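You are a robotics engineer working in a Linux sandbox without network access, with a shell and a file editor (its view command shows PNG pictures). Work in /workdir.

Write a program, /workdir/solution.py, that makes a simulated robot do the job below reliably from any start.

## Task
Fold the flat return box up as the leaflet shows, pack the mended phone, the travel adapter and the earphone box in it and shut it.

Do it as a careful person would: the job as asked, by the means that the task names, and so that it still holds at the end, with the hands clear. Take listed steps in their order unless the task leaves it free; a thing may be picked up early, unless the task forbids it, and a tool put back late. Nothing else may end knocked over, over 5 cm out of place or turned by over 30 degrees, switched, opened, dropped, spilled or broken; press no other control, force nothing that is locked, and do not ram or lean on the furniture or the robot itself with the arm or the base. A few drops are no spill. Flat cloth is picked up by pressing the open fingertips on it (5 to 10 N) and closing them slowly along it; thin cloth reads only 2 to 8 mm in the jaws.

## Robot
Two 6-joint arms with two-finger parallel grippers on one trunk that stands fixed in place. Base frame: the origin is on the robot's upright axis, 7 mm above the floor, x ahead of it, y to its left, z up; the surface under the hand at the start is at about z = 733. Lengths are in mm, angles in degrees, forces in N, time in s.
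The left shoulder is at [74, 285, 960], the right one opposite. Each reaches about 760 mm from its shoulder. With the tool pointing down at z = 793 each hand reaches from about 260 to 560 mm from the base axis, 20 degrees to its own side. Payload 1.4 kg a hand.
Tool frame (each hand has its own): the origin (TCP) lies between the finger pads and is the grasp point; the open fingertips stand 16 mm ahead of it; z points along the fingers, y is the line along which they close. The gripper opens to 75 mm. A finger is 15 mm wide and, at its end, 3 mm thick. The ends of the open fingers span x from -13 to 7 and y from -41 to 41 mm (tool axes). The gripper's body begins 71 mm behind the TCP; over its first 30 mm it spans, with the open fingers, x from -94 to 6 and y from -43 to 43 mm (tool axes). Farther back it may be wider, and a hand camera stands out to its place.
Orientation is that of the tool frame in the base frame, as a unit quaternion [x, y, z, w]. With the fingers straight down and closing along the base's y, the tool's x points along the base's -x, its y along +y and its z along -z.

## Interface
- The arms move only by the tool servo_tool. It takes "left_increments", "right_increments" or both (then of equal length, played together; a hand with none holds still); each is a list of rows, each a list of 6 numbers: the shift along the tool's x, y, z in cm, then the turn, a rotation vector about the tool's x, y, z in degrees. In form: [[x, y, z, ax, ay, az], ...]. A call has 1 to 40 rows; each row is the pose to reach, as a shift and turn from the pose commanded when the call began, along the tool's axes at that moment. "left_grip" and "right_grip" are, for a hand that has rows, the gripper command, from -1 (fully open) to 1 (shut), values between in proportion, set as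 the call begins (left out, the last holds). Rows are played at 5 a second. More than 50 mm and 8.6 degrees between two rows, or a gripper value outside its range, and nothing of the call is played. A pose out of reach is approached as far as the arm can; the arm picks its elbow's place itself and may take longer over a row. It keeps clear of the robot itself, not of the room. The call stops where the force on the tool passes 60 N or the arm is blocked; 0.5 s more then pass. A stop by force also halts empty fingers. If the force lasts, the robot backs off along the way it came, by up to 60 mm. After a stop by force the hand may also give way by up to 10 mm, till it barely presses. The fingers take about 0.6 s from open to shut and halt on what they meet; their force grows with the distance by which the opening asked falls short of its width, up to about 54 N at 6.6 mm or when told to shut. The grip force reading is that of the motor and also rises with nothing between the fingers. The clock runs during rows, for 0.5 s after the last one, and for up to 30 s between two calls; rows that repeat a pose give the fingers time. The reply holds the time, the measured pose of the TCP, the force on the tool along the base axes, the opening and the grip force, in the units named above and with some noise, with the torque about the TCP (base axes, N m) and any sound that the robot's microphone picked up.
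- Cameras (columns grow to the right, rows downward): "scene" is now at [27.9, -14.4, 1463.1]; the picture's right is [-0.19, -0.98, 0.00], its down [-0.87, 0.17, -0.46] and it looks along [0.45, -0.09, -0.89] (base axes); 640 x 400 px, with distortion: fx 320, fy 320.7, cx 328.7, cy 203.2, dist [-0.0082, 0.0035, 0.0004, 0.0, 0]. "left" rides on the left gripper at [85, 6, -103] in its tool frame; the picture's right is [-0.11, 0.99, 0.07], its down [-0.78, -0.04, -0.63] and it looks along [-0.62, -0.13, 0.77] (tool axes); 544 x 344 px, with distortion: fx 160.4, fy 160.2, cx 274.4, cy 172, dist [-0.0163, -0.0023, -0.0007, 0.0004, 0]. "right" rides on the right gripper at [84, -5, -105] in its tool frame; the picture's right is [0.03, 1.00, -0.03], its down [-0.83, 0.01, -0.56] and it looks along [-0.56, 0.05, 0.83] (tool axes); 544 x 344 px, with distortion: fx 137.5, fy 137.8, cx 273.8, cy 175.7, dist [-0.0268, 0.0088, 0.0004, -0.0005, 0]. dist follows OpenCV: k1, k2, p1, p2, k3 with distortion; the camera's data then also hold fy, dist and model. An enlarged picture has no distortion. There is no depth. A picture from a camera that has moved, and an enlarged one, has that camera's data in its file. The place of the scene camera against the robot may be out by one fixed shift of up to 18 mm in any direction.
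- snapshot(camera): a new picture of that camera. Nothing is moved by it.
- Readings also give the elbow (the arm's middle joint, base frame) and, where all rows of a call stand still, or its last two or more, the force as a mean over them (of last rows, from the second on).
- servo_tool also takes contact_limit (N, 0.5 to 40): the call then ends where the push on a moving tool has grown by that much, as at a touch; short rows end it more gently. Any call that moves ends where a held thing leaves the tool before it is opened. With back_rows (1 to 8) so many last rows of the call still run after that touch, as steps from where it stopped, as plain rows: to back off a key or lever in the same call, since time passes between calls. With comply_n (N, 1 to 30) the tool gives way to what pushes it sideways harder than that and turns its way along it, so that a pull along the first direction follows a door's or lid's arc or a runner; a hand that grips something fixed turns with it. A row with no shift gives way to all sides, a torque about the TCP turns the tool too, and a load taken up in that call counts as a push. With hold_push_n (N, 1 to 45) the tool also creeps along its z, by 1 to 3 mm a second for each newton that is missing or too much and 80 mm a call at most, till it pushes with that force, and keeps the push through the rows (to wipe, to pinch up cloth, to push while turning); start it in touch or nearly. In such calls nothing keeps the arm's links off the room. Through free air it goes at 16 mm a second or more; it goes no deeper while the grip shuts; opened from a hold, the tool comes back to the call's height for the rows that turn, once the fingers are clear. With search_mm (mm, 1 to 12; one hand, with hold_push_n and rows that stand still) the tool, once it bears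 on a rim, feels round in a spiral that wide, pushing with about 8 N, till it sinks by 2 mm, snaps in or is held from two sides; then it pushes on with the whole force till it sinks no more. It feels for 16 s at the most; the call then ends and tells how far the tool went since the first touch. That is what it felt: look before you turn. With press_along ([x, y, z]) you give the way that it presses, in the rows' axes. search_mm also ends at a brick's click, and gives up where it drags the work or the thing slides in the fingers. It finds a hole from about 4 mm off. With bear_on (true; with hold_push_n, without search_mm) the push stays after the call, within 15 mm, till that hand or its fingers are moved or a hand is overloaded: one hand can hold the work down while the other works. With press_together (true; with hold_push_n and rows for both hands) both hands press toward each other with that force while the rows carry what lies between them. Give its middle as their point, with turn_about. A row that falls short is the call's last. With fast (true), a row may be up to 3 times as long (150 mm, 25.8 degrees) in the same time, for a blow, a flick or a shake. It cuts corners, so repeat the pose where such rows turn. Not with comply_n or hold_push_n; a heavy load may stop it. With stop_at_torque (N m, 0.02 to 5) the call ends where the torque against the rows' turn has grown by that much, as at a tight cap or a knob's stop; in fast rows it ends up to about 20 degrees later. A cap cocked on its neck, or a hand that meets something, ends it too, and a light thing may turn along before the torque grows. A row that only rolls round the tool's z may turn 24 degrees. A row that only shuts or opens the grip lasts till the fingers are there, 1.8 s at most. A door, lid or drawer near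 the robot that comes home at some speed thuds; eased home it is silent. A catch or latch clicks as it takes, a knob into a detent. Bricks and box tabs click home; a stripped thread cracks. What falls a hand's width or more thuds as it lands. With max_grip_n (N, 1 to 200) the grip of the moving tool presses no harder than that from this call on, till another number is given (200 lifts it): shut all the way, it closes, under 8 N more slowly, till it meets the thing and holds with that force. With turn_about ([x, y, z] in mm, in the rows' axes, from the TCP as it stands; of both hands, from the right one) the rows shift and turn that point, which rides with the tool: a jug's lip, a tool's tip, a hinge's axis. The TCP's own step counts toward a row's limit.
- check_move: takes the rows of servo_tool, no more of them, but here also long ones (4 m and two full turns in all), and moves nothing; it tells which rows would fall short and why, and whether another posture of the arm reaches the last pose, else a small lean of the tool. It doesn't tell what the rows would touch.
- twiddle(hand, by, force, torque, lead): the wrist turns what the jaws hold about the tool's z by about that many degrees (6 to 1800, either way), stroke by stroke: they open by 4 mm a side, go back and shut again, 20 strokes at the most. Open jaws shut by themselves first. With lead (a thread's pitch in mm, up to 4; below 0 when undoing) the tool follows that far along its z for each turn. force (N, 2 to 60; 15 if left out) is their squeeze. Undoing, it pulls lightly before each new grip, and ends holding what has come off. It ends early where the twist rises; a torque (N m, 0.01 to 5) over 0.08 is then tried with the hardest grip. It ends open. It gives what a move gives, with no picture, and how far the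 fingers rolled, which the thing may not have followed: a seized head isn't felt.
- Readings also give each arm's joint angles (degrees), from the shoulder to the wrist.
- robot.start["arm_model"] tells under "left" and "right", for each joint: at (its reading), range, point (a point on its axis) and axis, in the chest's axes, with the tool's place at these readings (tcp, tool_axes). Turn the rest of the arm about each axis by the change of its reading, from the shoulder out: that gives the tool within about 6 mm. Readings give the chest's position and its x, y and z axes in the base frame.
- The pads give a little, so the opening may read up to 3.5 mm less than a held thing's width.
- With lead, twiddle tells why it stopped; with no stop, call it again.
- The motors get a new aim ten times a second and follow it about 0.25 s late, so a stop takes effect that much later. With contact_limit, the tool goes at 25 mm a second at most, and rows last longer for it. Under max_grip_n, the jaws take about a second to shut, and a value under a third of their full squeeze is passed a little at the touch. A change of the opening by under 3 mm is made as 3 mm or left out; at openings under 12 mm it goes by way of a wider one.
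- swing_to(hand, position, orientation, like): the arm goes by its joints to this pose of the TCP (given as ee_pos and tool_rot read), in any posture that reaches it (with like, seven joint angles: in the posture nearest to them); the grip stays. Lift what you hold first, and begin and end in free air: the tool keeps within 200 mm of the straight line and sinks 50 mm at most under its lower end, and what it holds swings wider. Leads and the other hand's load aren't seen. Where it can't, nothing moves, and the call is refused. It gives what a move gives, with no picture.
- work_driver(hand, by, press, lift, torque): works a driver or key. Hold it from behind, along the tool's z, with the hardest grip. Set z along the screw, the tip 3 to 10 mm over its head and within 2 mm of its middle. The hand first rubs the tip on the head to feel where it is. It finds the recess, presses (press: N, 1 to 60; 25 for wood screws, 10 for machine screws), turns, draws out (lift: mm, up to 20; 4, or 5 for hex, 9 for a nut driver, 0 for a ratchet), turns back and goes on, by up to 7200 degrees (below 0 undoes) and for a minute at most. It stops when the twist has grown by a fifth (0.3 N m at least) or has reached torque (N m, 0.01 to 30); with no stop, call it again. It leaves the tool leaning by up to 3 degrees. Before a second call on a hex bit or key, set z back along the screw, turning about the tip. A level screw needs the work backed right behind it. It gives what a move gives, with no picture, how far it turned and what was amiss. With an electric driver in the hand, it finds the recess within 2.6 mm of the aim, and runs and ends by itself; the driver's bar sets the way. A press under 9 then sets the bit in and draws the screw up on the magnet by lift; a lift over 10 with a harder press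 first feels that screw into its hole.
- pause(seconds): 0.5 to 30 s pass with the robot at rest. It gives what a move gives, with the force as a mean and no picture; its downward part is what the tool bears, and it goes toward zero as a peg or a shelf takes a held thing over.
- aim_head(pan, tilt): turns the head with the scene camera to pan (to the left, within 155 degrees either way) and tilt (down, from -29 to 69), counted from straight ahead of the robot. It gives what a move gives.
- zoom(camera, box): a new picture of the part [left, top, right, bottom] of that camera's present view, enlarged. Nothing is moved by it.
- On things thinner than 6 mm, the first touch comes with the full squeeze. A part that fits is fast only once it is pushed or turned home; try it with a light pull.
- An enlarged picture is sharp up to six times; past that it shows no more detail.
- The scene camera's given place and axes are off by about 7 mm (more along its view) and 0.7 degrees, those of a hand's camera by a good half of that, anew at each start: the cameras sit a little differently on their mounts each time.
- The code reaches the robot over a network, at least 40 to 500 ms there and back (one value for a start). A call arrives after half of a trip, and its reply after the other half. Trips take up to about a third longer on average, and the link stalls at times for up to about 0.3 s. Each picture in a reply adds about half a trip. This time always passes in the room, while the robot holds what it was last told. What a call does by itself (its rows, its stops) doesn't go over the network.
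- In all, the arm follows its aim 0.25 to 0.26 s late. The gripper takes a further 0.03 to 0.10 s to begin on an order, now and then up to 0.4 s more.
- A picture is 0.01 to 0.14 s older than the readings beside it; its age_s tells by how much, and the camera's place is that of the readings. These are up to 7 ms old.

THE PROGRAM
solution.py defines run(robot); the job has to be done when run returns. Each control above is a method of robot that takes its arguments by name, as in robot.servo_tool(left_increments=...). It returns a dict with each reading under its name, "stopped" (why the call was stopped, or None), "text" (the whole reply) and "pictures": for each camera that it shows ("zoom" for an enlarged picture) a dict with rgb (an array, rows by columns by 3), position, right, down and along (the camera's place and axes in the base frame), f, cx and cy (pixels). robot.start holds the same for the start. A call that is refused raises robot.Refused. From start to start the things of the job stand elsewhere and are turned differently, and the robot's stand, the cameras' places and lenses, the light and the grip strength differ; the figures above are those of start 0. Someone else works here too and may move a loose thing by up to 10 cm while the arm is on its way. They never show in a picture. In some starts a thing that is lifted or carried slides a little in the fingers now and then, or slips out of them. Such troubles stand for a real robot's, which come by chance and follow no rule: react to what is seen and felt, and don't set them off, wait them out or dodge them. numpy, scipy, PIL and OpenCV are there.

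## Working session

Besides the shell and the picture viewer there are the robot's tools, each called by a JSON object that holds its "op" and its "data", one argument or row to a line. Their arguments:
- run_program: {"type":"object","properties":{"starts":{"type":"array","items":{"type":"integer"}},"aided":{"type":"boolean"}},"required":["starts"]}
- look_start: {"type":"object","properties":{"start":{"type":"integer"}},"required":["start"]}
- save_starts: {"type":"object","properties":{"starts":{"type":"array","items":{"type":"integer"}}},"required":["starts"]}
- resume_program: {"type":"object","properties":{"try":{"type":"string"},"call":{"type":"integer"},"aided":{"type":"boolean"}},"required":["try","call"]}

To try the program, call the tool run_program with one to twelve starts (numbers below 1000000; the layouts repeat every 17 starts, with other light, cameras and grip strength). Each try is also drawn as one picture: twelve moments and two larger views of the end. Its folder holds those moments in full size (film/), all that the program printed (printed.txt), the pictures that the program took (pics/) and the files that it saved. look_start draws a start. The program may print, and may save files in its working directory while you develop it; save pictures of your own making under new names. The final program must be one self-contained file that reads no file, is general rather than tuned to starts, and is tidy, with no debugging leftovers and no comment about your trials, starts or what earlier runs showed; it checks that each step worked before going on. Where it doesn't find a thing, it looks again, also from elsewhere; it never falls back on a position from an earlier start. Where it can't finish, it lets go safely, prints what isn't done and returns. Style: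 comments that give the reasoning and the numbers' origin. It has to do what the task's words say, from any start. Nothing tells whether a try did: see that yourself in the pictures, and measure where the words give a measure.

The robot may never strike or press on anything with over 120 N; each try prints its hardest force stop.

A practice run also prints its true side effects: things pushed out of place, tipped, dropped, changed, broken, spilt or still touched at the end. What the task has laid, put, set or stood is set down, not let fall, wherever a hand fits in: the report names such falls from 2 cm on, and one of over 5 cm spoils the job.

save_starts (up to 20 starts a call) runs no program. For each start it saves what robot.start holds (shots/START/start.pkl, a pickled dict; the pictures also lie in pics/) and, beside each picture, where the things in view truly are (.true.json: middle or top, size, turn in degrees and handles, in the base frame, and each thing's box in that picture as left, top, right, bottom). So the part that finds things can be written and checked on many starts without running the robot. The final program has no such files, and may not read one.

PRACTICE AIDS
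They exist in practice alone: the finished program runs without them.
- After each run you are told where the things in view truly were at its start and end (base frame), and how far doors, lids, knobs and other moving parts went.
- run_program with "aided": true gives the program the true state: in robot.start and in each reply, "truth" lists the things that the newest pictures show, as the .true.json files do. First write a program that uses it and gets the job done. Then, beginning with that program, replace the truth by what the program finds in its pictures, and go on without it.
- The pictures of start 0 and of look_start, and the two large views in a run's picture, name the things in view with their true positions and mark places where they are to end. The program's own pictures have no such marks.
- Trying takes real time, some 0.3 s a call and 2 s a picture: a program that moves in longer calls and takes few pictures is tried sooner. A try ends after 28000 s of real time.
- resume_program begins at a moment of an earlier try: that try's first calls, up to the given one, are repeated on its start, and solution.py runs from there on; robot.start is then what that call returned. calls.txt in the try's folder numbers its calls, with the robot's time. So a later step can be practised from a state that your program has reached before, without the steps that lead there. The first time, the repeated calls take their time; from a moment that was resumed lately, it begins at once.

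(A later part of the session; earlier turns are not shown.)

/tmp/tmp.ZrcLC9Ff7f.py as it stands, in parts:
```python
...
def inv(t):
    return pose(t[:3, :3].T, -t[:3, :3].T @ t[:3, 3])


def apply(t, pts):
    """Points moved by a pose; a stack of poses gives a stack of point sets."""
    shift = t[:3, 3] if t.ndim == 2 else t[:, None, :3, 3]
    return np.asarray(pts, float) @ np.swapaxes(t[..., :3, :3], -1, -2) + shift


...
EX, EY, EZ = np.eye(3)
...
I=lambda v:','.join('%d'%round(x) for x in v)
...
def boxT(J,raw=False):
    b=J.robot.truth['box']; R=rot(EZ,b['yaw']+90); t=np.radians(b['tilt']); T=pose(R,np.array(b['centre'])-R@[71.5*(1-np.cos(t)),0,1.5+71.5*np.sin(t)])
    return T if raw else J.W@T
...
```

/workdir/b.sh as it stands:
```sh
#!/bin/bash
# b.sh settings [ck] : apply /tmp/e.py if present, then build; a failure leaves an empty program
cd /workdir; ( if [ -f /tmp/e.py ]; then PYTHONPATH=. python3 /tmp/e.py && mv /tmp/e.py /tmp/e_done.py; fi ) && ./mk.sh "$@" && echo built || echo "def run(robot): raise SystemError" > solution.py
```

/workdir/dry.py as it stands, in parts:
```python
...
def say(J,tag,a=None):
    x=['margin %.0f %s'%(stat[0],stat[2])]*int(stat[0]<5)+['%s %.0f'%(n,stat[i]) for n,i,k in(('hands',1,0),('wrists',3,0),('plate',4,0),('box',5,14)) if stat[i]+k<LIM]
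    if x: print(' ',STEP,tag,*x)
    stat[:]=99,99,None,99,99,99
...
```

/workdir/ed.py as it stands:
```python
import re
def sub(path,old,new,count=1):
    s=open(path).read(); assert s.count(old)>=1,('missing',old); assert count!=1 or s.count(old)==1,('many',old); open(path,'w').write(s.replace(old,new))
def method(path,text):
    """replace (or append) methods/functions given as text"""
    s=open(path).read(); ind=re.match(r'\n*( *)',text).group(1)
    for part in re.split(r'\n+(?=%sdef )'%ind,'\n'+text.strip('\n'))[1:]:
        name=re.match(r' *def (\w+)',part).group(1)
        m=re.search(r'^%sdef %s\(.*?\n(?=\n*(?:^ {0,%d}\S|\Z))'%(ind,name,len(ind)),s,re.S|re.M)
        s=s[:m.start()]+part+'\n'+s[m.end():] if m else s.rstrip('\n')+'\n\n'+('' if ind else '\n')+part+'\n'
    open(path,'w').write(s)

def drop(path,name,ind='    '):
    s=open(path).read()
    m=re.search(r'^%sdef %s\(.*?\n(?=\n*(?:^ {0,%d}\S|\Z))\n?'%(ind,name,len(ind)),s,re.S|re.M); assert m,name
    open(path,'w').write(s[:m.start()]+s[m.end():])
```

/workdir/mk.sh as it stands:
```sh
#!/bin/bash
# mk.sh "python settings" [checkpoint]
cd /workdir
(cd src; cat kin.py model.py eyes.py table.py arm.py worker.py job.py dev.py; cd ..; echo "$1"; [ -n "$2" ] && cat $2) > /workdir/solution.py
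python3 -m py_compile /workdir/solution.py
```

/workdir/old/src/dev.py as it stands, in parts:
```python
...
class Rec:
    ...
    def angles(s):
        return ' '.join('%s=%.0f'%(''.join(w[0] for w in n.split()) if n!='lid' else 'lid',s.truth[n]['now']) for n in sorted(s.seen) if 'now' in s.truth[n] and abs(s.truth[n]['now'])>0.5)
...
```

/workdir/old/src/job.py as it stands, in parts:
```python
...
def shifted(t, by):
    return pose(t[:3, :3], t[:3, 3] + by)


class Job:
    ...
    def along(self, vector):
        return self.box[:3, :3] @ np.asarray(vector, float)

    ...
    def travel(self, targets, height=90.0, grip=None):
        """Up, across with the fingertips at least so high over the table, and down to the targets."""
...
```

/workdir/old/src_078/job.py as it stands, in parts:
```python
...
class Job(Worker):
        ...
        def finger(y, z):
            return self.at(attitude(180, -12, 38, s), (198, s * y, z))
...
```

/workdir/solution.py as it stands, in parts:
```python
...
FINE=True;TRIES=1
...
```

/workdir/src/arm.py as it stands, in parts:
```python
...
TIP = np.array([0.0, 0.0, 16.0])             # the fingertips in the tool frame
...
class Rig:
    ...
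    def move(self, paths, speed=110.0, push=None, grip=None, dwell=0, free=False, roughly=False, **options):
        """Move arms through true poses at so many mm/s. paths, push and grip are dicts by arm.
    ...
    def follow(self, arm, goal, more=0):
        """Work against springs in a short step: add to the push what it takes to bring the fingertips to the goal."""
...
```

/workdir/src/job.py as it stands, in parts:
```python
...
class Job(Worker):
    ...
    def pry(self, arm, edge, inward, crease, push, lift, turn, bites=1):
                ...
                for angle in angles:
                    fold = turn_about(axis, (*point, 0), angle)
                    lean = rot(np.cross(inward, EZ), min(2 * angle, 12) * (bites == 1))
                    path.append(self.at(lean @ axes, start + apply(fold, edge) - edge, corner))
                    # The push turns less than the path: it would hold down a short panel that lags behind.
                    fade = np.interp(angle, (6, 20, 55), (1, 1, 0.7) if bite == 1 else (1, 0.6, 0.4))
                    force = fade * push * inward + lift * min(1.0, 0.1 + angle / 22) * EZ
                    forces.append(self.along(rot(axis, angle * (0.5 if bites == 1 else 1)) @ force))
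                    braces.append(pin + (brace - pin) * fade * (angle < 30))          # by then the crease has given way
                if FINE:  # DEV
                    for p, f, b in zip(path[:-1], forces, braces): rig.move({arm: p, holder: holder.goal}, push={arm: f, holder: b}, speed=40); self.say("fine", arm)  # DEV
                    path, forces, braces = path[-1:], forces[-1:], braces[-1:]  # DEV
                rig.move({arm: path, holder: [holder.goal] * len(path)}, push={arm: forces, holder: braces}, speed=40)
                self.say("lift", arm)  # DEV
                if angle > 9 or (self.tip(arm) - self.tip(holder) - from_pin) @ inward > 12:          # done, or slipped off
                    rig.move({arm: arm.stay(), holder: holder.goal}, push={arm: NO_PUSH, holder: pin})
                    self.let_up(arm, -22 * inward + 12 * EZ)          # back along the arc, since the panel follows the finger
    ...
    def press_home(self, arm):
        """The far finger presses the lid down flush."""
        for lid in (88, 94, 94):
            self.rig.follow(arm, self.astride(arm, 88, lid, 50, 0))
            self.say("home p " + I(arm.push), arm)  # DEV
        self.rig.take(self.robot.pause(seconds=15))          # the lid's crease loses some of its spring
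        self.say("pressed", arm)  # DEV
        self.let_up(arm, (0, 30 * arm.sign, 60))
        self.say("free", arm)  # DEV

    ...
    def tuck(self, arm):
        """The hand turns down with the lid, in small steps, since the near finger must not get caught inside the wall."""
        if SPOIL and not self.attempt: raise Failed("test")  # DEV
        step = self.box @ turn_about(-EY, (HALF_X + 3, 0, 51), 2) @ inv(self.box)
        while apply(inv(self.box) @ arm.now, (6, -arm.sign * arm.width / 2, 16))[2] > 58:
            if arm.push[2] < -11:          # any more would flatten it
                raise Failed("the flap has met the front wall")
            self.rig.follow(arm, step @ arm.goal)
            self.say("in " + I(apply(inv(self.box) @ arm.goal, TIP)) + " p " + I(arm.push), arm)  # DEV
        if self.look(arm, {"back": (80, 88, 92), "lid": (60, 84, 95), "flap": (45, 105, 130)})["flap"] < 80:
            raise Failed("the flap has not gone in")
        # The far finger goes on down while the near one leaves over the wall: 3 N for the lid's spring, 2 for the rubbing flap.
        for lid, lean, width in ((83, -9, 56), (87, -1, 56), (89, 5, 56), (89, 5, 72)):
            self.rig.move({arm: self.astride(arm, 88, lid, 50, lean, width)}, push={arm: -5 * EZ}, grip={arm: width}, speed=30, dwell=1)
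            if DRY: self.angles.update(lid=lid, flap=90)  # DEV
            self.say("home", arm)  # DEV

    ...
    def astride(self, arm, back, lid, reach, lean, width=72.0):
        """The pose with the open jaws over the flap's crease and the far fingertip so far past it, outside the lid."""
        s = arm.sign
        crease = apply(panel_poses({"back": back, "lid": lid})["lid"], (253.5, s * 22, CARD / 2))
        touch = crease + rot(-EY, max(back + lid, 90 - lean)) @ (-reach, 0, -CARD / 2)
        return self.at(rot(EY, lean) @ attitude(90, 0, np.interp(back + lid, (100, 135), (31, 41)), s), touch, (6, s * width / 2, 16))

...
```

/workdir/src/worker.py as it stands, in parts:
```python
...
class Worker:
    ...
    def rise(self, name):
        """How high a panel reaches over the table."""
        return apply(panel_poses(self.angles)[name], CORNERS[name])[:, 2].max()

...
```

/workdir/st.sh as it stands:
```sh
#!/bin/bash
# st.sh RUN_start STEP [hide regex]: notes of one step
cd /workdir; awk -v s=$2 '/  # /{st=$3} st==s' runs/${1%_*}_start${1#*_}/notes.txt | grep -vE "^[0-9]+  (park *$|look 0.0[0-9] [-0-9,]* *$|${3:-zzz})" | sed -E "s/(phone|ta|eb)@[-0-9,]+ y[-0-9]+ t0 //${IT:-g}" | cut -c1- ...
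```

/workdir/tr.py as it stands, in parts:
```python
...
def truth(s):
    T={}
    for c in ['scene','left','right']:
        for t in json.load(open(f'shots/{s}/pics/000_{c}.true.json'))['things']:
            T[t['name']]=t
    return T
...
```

View /workdir/pics/a.png

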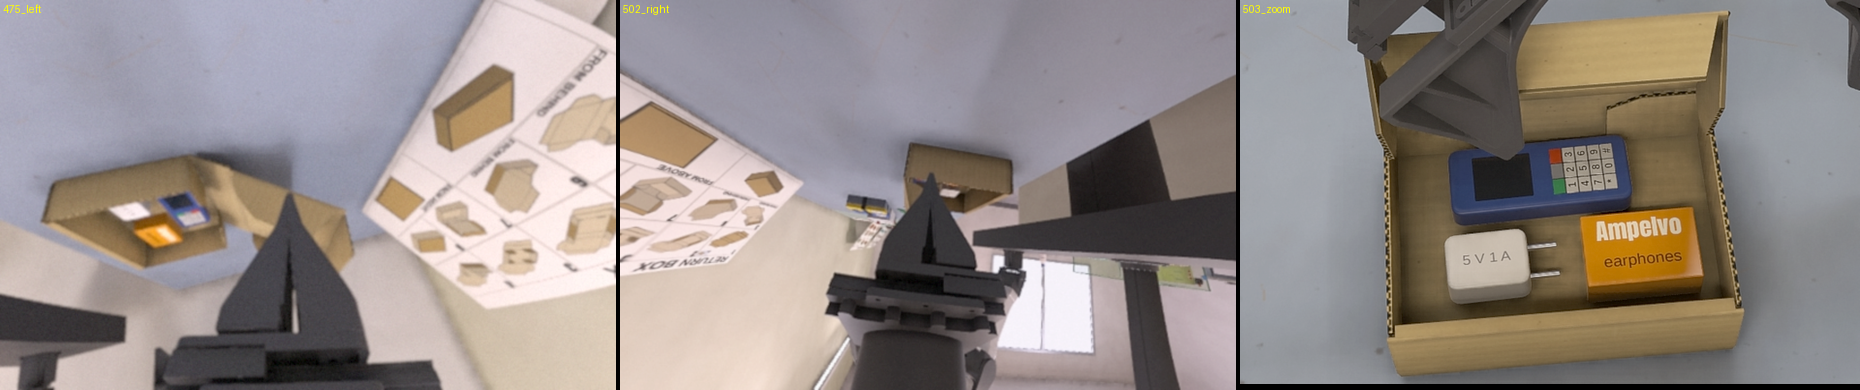

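```bash
cd /workdir && cat > /tmp/e.py <<'EOF'
from ed import *
J='src/job.py'
method(J,'''
    def swing_lid(self, arm):
        """Take the flap between the open jaws and draw the lid over with the far finger.

        The back wall has to be up before the lid's own crease reaches 60 degrees, or the wings jam on the back ears.
        A fresh crease is stiff enough for that. If it is worked already, the finger starts deeper and drags the wall up.
        """
        rest, start = self.angles["lid"], self.angles["back"] + self.angles["lid"]
        worked, path, forces = np.clip((rest - 20) / 30, 0, 1), [], []
        for slope in np.linspace(start, 152, 12):
            back = min(90, slope - rest - np.interp(slope - start, (0, 55), (0, 12)))
            reach = np.interp(slope, (75, 110), (18, 28)) + worked * np.interp(slope, (115, 150), (19, 0))
            path.append(self.astride(arm, back, slope - back, reach, np.interp(slope, (45, 80, 110, 135, 152), (-8, -16, -12, 6, 22))))
            forces.append(self.along((-1.6, 0, np.interp(slope, (45, 100), (0, 2 * worked - 1.5)))))          # down, or the box tips
        behind = self.along(np.interp(start, (40, 100), (28, 16)) * EX)          # the flap comes midway between the jaws
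        self.travel({arm: shifted(path[0], behind)}, height=self.rise("flap") + 25, grip=72)
        self.say("astride", arm)  # DEV
        path[0] = shifted(path[0], self.along(4 * EX))          # it meets the lid rising: pushed level, that would act as a strut
        if FINE:  # DEV
            for p, f in zip(path[:-1], forces): self.rig.move({arm: p}, push={arm: f}, speed=50); self.say("fine " + I(apply(inv(self.box) @ p, TIP)) + " lid at " + I(apply(inv(boxT(self, 1)), self.robot.truth["lid"]["centre"])), arm)  # DEV
            path, forces = path[-1:], forces[-1:]  # DEV
        self.rig.move({arm: path}, push={arm: forces}, speed=50, dwell=1)
        self.say("swing", arm)  # DEV
''')
EOF
./b.sh "TRIES=1" runs/116_start82/ck_16_416.txt; python3 dry.py "[16]" 0 5 14 2>&1 | tail -4
```

```text
built
  16 in -26,18,79 p 2,0,-3 box 2
  16 in -27,18,75 p 2,0,-3 box 2
  16 in -28,18,71 p 2,0,-3 box 2
  16 in -28,18,68 p 2,0,-3 box 2
```

{"op": "resume_program", "data": {
  "try": "runs/116_start82",
  "call": 416,
  "aided": true
}}

```text
start 82: the program ran to its end; ended at 1257 s after 80 calls; force stops 0; side effects: none; picture: runs/119_start82/film.png
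truly, at the start (base frame, mm): flat return box middle [351.0, -86.0, 748.0], turned -85.0 degrees; mended phone middle [350.0, 209.0, 755.0], turned -97.0 degrees; flat return box inside top [353.0, -86.0, 750.0], turned -85.0 degrees; travel adapter middle [457.0, -282.0, 757.0], turned -129.0 degrees; earphone box middle [609.0, -266.0, 758.0], turned -168.0 degrees; flat return box left front ear middle [245.0, 22.0, 748.0], turned to -0.0 degrees (shut 90.0, open 0.0); flat return box right front ear middle [264.0, -209.0, 748.0], turned to -0.0 degrees (shut 90.0, open 0.0); flat return box right side middle [361.0, -201.0, 748.0], turned to 0.0 degrees (shut 90.0, open 0.0); flat return box left side middle [342.0, 30.0, 748.0], turned to 0.0 degrees (shut 90.0, open 0.0); flat return box front wall middle [255.0, -94.0, 748.0], turned to -0.0 degrees (shut 90.0, open 0.0); flat return box wall top middle [228.0, -96.0, 748.0], turned to -0.0 degrees (shut 90.0, open 0.0); flat return box right back ear middle [456.0, -193.0, 748.0], turned to 0.0 degrees (shut 90.0, open 0.0); flat return box inner wall middle [200.0, -98.0, 748.0], turned to -0.0 degrees (shut 90.0, open 0.0); flat return box left back ear middle [437.0, 38.0, 748.0], turned to 0.0 degrees (shut 90.0, open 0.0); flat return box back wall middle [447.0, -78.0, 748.0], turned to -0.0 degrees (shut 90.0, open 0.0); flat return box right lid wing middle [550.0, -175.0, 748.0], turned to 0.0 degrees (shut 90.0, open 0.0)
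truly, at the end (base frame, mm): flat return box middle [418.0, -17.0, 748.0], turned -87.0 degrees; blue charging lead middle [340.0, 320.0, 749.0]; green charging lead middle [372.0, 435.0, 749.0]; wide blue plug middle [408.0, 388.0, 751.0], turned -75.0 degrees; narrow blue plug middle [454.0, 350.0, 751.0], turned -74.0 degrees; wide green plug middle [465.0, 473.0, 751.0], turned -85.0 degrees; narrow green plug middle [483.0, 434.0, 751.0], turned -101.0 degrees; flat return box right side middle [423.0, -109.0, 773.0], turned to 90.1 degrees (shut 90.0, open 0.0); flat return box right lid wing middle [427.0, -103.0, 775.0], turned to 93.8 degrees (shut 90.0, open 0.0); flat return box left side middle [414.0, 74.0, 773.0], turned to 89.9 degrees (shut 90.0, open 0.0); flat return box left front ear middle [347.0, 41.0, 773.0], turned to 89.6 degrees (shut 90.0, open 0.0); flat return box left lid wing middle [419.0, 69.0, 775.0], turned to 91.9 degrees (shut 90.0, open 0.0); charger switch middle [580.0, 549.0, 810.0], slid to 0.0 (shut 0.0, open 14.0); flat return box wall top middle [350.0, -21.0, 797.0], turned to 92.6 degrees (shut 90.0, open 0.0); flat return box front wall middle [347.0, -21.0, 773.0], turned to 89.4 degrees (shut 90.0, open 0.0); flat return box inner wall middle [354.0, -21.0, 773.0], turned to 86.5 degrees (shut 90.0, open 0.0)
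truly, parts that move: flat return box left front ear turns from 90 (shut) to 0 (open) degrees: -0 at the start, -0 to 89.6 on the way, 89.6 at the end; flat return box right front ear turns from 90 (shut) to 0 (open) degrees: -0 at the start, -0 to -0 on the way, -0 at the end; flat return box right side turns from 90 (shut) to 0 (open) degrees: 0 at the start, 0 to 90.3 on the way, 90.1 at the end; flat return box left side turns from 90 (shut) to 0 (open) degrees: 0 at the start, 0 to 89.9 on the way, 89.9 at the end; flat return box front wall turns from 90 (shut) to 0 (open) degrees: -0 at the start, -0 to 89.4 on the way, 89.4 at the end; flat return box wall top turns from 90 (shut) to 0 (open) degrees: -0 at the start, -0 to 92.7 on the way, 92.6 at the end; flat return box right back ear turns from 90 (shut) to 0 (open) degrees: 0 at the start, 0 to 90 on the way, 89.4 at the end; flat return box inner wall turns from 90 (shut) to 0 (open) degrees: -0 at the start, -0 to 86.5 on the way, 86.5 at the end
```

```bash
cd /workdir && ./st.sh 119_82 16 "bend|look " | cut -c1-140; ./b.sh "FINE=True;TRIES=1" runs/116_start82/ck_16_553.txt
```

```text
416  # 16 shut 417,-5,1
420 LOOK! 0.01 1,0,1 rock 0/0 back 30/37 lid 12/0 flap 54/58
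424  stop r -85,-5,0 F -3,-2,17 
425  astride l 208,16,93 F -1,0,0 w72 
426  swing l -51,17,120 F 0,1,3 w72 back=90 lid=58 
436  stop r 81,25,2 F 1,-1,15 flap=55 rbe=90 
459 LOOK! 0.01 1,0,0 back 85/84 lid 68/68 flap 107/97
462 LOOK! 0.01 1,0,0 back 85/84 lid 69/69 flap 117/102
463  in -22,19,85 p 3,-3,-2 l -23,18,84 F -1,1,2 w57 
464  in -23,19,82 p 3,-3,-2 l -25,18,81 F -2,1,2 w57 lid=72 
467  in -24,19,78 p 3,-1,0 l -25,19,77 F -2,2,1 w57 
468  in -25,19,75 p 3,-1,0 l -27,18,75 F -2,0,0 w57 lid=75 
470  in -26,19,71 p 3,-2,-1 l -28,19,71 F -1,0,0 w57 
471  in -27,19,68 p 3,-2,-1 l -29,19,67 F -1,0,1 w57 lid=78 
473 LOOK! 0.01 1,1,0 back 87/86 lid 77/78 flap 114/101
474  home l -35,20,60 F 0,1,3 w57 back=87 lid=83 flap=92 
475  home l -36,20,57 F -1,-1,1 w57 lid=89 flap=90 
476  home l -36,19,56 F 0,0,2 w57 lid=92 
477  home l -44,21,53 F 2,-2,0 w72 lid=95 flap=85 
480  home p -1,1,-2 l -51,27,50 F 1,0,-1 w72 BOX -2,3,0 
483  home p 0,-2,-3 l -51,26,48 F -2,4,5 w71 
486  home p 2,-4,-4 l -46,20,48 F -1,3,2 w71 
487  pressed l -42,14,50 F 0,0,1 w72 
488  free l -42,44,107 F 0,-1,-1 w72 
493 DONE
496  end 
built
```

{"op": "resume_program", "data": {
  "try": "runs/116_start82",
  "call": 553,
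  "aided": true
}}

```text
start 82: the program ran to its end; ended at 1627 s after 106 calls; force stops 0; side effects: none; picture: runs/120_start82/film.png
truly, at the start (base frame, mm): flat return box middle [351.0, -86.0, 748.0], turned -85.0 degrees; mended phone middle [350.0, 209.0, 755.0], turned -97.0 degrees; flat return box inside top [353.0, -86.0, 750.0], turned -85.0 degrees; travel adapter middle [457.0, -282.0, 757.0], turned -129.0 degrees; earphone box middle [609.0, -266.0, 758.0], turned -168.0 degrees; flat return box left front ear middle [245.0, 22.0, 748.0], turned to -0.0 degrees (shut 90.0, open 0.0); flat return box right front ear middle [264.0, -209.0, 748.0], turned to -0.0 degrees (shut 90.0, open 0.0); flat return box right side middle [361.0, -201.0, 748.0], turned to 0.0 degrees (shut 90.0, open 0.0); flat return box left side middle [342.0, 30.0, 748.0], turned to 0.0 degrees (shut 90.0, open 0.0); flat return box front wall middle [255.0, -94.0, 748.0], turned to -0.0 degrees (shut 90.0, open 0.0); flat return box wall top middle [228.0, -96.0, 748.0], turned to -0.0 degrees (shut 90.0, open 0.0); flat return box right back ear middle [456.0, -193.0, 748.0], turned to 0.0 degrees (shut 90.0, open 0.0); flat return box inner wall middle [200.0, -98.0, 748.0], turned to -0.0 degrees (shut 90.0, open 0.0); flat return box left back ear middle [437.0, 38.0, 748.0], turned to 0.0 degrees (shut 90.0, open 0.0); flat return box back wall middle [447.0, -78.0, 748.0], turned to -0.0 degrees (shut 90.0, open 0.0); flat return box right lid wing middle [550.0, -175.0, 748.0], turned to 0.0 degrees (shut 90.0, open 0.0)
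truly, at the end (base frame, mm): flat return box middle [409.0, -8.0, 748.0], turned -80.0 degrees; blue charging lead middle [340.0, 320.0, 749.0]; green charging lead middle [372.0, 435.0, 749.0]; wide blue plug middle [408.0, 388.0, 751.0], turned -75.0 degrees; narrow blue plug middle [454.0, 350.0, 751.0], turned -74.0 degrees; wide green plug middle [465.0, 473.0, 751.0], turned -85.0 degrees; narrow green plug middle [483.0, 434.0, 751.0], turned -101.0 degrees; flat return box left side middle [394.0, 82.0, 773.0], turned to 91.5 degrees (shut 90.0, open 0.0); flat return box left lid wing middle [400.0, 78.0, 775.0], turned to 92.2 degrees (shut 90.0, open 0.0); flat return box right side middle [424.0, -98.0, 773.0], turned to 91.4 degrees (shut 90.0, open 0.0); flat return box right lid wing middle [428.0, -92.0, 775.0], turned to 93.6 degrees (shut 90.0, open 0.0); charger switch middle [580.0, 549.0, 810.0], slid to 0.0 (shut 0.0, open 14.0); flat return box wall top middle [342.0, -19.0, 797.0], turned to 92.5 degrees (shut 90.0, open 0.0); flat return box front wall middle [338.0, -20.0, 773.0], turned to 89.4 degrees (shut 90.0, open 0.0); flat return box inner wall middle [345.0, -19.0, 773.0], turned to 86.7 degrees (shut 90.0, open 0.0); flat return box lid flap middle [350.0, -18.0, 771.0], turned to 84.4 degrees (shut 90.0, open 0.0)
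truly, parts that move: flat return box left front ear turns from 90 (shut) to 0 (open) degrees: -0 at the start, -0 to -0 on the way, -0 at the end; flat return box right front ear turns from 90 (shut) to 0 (open) degrees: -0 at the start, -0 to -0 on the way, -0 at the end; flat return box right side turns from 90 (shut) to 0 (open) degrees: 0 at the start, 0 to 91.5 on the way, 91.4 at the end; flat return box left side turns from 90 (shut) to 0 (open) degrees: 0 at the start, 0 to 91.5 on the way, 91.5 at the end; flat return box front wall turns from 90 (shut) to 0 (open) degrees: -0 at the start, -0 to 89.5 on the way, 89.4 at the end; flat return box wall top turns from 90 (shut) to 0 (open) degrees: -0 at the start, -0 to 92.7 on the way, 92.5 at the end; flat return box right back ear turns from 90 (shut) to 0 (open) degrees: 0 at the start, 0 to 100.9 on the way, 89.5 at the end; flat return box inner wall turns from 90 (shut) to 0 (open) degrees: -0 at the start, -0 to 86.7 on the way, 86.7 at the end
```

```bash
cd /workdir && ./st.sh 120_82 16 "bend|look " | cut -c1-140
```

```text
553  # 16 shut 399,-83,3
558  pinch r -44,-91,28 F 0,-1,2 w2 
559  z 4,176,30,104,106 r -48,-92,32 F 2,1,-2 w2 BOX -5,-2,0 phone@33,8,13 y-90 t1 ta@-18,34,15 y-89 t1 eb@-19,-45,16 y-89 t1 
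560  z 4,178,30,104,106 r -43,-80,32 F -2,-1,0 w2 BOX 1,9,0 phone@33,8,12 y-90 t1 ta@-18,35,14 y-89 t1 eb@-19,-45,16 y-90 t1 
561  z 4,176,28,104,106 r -40,-66,32 F -3,-2,0 w2 BOX 6,23,-1 phone@32,8,13 y-90 t1 ta@-19,35,15 y-89 t1 eb@-20,-45,17 y-89 t1 
562  z 4,178,30,104,106 r -34,-51,33 F -2,-1,-1 w2 BOX 12,36,-1 phone@33,8,12 y-90 t1 ta@-18,35,14 y-89 t1 eb@-20,-44,16 y-90 t1 
563  z 4,178,28,104,106 r -30,-35,32 F -1,-1,0 w2 BOX 18,52,-2 phone@32,7,13 y-90 t1 ta@-18,34,15 y-89 t1 eb@-20,-46,16 y-89 t1 
564  z 4,176,28,104,106 r -26,-23,32 F -1,-1,-1 w2 BOX 21,64,-2 phone@33,7,12 y-90 t1 ta@-17,34,15 y-89 t1 eb@-20,-45,16 y-90 t1 
565  z 4,176,28,104,106 r -21,-8,32 F -2,-2,0 w2 BOX 27,78,-3 phone@33,8,13 y-90 t1 ta@-18,34,15 y-89 t1 eb@-19,-45,16 y-90 t1 
567  brought r -44,-91,29 F 0,-1,6 w2 BOX 0,-3,0 
571  park BOX 0,-3,0 
584  stop r -86,-9,0 F -1,-1,13 lid=50 flap=57 
585  astride l 71,16,121 F 0,0,1 w72 
586  fine 62,17,121 lid at 90,0,104 l 53,17,117 F 3,-1,1 w72 back=49 lid=52 flap=60 
587  fine 46,17,120 lid at 77,0,106 l 36,18,116 F 3,0,0 w72 back=56 
588  fine 37,17,119 lid at 70,0,104 l 27,18,115 F 2,-1,0 w72 back=59 lid=55 
589  fine 27,17,120 lid at 61,0,104 l 19,18,115 F 1,0,-1 w72 back=63 
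590  fine 17,17,123 lid at 55,0,102 l 10,18,120 F 1,0,-1 w72 back=66 
591  fine 7,17,125 lid at 48,0,100 l 0,17,122 F 0,0,-1 w72 back=69 lid=58 
592  fine -4,17,126 lid at 48,-1,100 l -5,17,124 F 2,0,-2 w72 BOX -4,0,1 
593  fine -14,17,127 lid at 45,-1,102 l -11,16,126 F 4,0,1 w72 lbe=90 BOX -4,0,1 phone@33,7,14 y-90 t1 
594  fine -24,17,126 lid at 39,-1,107 l -18,16,131 F 0,1,1 w72 back=67 lbe=93 lw=91 rock=4 BOX -4,0,1 phone@32,7,18 y-90 t4 ta@-19,33,17 y-8
595  fine -34,17,125 lid at 37,-1,105 l -21,15,130 F 1,3,2 w72 back=70 lbe=101 BOX -4,0,1 
596  fine -43,17,122 lid at 34,-1,104 l -24,15,131 F 1,2,2 w72 BOX -4,0,1 
597  swing l -28,15,130 F 1,3,3 w72 back=73 BOX -4,0,1 phone@32,7,16 y-90 t3 
601 LOOK! 0.04 0,0,-2 back 80/81 lid 61/60 flap 60/60
607  stop r 87,26,3 F 1,-1,14 back=87 lid=54 lbe=90 lw=94 rbe=90 rock=0 BOX -3,2,2 
625 LOOK! 0.01 1,-1,0 back 87/86 lid 70/69 flap 107/90
628 LOOK! 0.01 1,-1,0 back 87/86 lid 68/69 flap 119/96
629  in -25,17,85 p 3,0,0 l -26,19,83 F -3,0,0 w56 lid=72 flap=99 
630  in -27,18,81 p 3,0,0 l -27,19,81 F -2,0,0 w56 
631  in -28,18,78 p 3,0,0 l -28,19,77 F -2,0,0 w56 lid=75 
632  in -29,18,74 p 3,0,0 l -29,19,73 F -1,-1,1 w56 lid=77 
633  in -29,18,70 p 3,0,0 l -30,19,70 F -3,1,1 w56 
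634  in -30,18,67 p 3,0,0 l -31,19,67 F -2,2,1 w56 lid=81 
636 LOOK! 0.01 1,0,-1 back 87/86 lid 81/81 flap 115/99
637  home l -35,19,63 F 0,-1,3 w56 flap=92 
638  home l -37,19,59 F 0,-2,2 w56 lid=87 
639  home l -37,18,59 F -1,-1,1 w56 flap=90 
640  home l -47,24,52 F 2,-2,0 w72 lid=95 flap=85 BOX -2,5,1 
643  home p 0,0,-2 l -52,28,50 F 2,-1,0 w72 BOX -4,6,1 
646  home p 1,-2,-3 l -45,21,48 F -1,0,2 w72 
649  home p 0,-1,0 l -45,20,48 F -1,2,2 w72 
650  pressed l -45,20,48 F 1,1,3 w72 
651  free l -46,50,106 F -1,0,-1 w72 
656 DONE
659  end 
```

```bash
cd /workdir && for f in runs/11[0-6]_*/notes.txt runs/10[5-9]_*/notes.txt; do grep -B1 " pressed l" $f | grep "home p" | awk '{print $4,$8}' ; done | tr '\n' ';'; echo; ./st.sh 116_84 1 | cut -c1-130 | head -20;  ./st.sh 116_84 2 | cut -c1-130 | head -12; grep -n STOP runs/116_start84/notes.txt
```

```text
0,-1,-2 0,1,3;0,-1,-2 -1,2,3;-1,-1,-3 0,3,6;-2,0,-1 1,0,2;1,0,0 0,0,0;-1,-1,-3 1,0,3;0,-1,-2 0,2,4;-1,0,0 1,1,2;0,-1,-1 0,2,2;-1,0,-1 1,0,1;1,-1,-1 -1,1,4;-1,-1,-1 -1,1,4;0,-1,-4 0,3,8;0,-3,-5 -1,3,7;1,-1,-2 -1,1,2;-2,1,0 1,1,3;-1,0,-1 1,1,3;
68  # 1 side_up 430,-5,2
71  hold r -30,-33,-3 F 0,-6,29 
76  open l -18,144,0 F 0,4,9 w12 BOX -1,-3,0 
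77  bear l -16,141,1 F -3,17,10 w12 BOX -1,-3,0 
78  lift l -16,140,4 F 2,14,-1 w13 ls=4 BOX -1,-3,0 
79 STOP stopped in row 10 (right hand): the force on the tool passed its limit at 60 N (the readings are from after the stop); the
79 AT side_up:1209 pry:1354 move:820 play:788
86  park ls=41 BOX -1,-4,0 
87  look 0.00 1,1,0 ls 41/41 lfe -1/0 lbe 2/0
88 AGAIN side_up a move was cut short: stopped in row 10 (right hand): the force on the tool passed its limit at 60 N (the reading
91  hold r -32,-32,-3 F 1,-7,29 
94  up l -1,63,20 F -1,10,21 ls=145 lfe=-22 lbe=-22 
95  folded l -1,59,13 F 1,7,18 ls=160 lfe=-76 lbe=-76 
96  free l -3,149,35 F 1,-1,-1 ls=89 lfe=-39 lbe=-39 
98  look 0.01 1,1,0 ls 88/89 lfe -39/-39 lbe -39/-39
98  # 2 side_up 430,-8,2
102  hold l -33,30,-1 F 1,6,28 
107  open r -17,-142,-1 F 0,-3,9 w12 
108  bear r -16,-138,-1 F -1,-17,11 w12 
109  lift r -16,-138,3 F 1,-15,-1 w13 rs=4 
110  lift r -18,-74,51 F -1,-4,-3 w14 rs=97 
112  let go r -16,-89,65 F 2,0,0 w14 rs=49 
113  look 0.01 2,0,0 rs 48/49
115  up r -4,-61,18 F -1,-10,21 rs=146 rfe=-23 rbe=-23 
116  folded r -4,-57,12 F 0,-6,17 rs=160 rfe=-76 rbe=-76 
117  free r -4,-148,34 F 1,-1,0 rs=89 rfe=-39 rbe=-39 
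119  look 0.01 2,0,0 rs 89/89 rfe -39/-39 rbe -39/-39
28:79 STOP stopped in row 10 (right hand): the force on the tool passed its limit at 60 N (the readings are from after the stop); the commanded pose is now the measured one []
```

```bash
cd /workdir && cat > /tmp/e.py <<'EOF'
from ed import *
J='src/job.py'
sub(J,'''        for lid, lean, width in ((83, -9, 56), (87, -1, 56), (89, 5, 56), (89, 5, 72)):
            self.rig.move({arm: self.astride(arm, 88, lid, 50, lean, width)}, push={arm: -5 * EZ}, grip={arm: width}, speed=30, dwell=1)
''','''        for lid, lean in ((83, -9), (87, -1), (89, 5)):
            self.rig.move({arm: self.astride(arm, 88, lid, 50, lean, 56)}, push={arm: -5 * EZ}, speed=30, dwell=1)
''')
sub(J,'''        for lid in (88, 94, 94):
            self.rig.follow(arm, self.astride(arm, 88, lid, 50, 0))
            self.say("home p " + I(arm.push), arm)  # DEV
''','''        self.rig.move({arm: self.astride(arm, 88, 91, 50, 4)}, push={arm: self.along((0, -1.5 * arm.sign, -7))}, grip={arm: 72}, speed=30, dwell=2)
        self.say("home p " + I(arm.push), arm)  # DEV
''')
sub(J,'''braces.append(pin + (brace - pin) * fade * (angle < 30))          # by then the crease has given way''',
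'''braces.append(pin + (brace - pin) * fade * np.interp(angle, (15, 45), (1, 0)))          # as the crease gives way''')
EOF
./b.sh ""
```

```text
built
```

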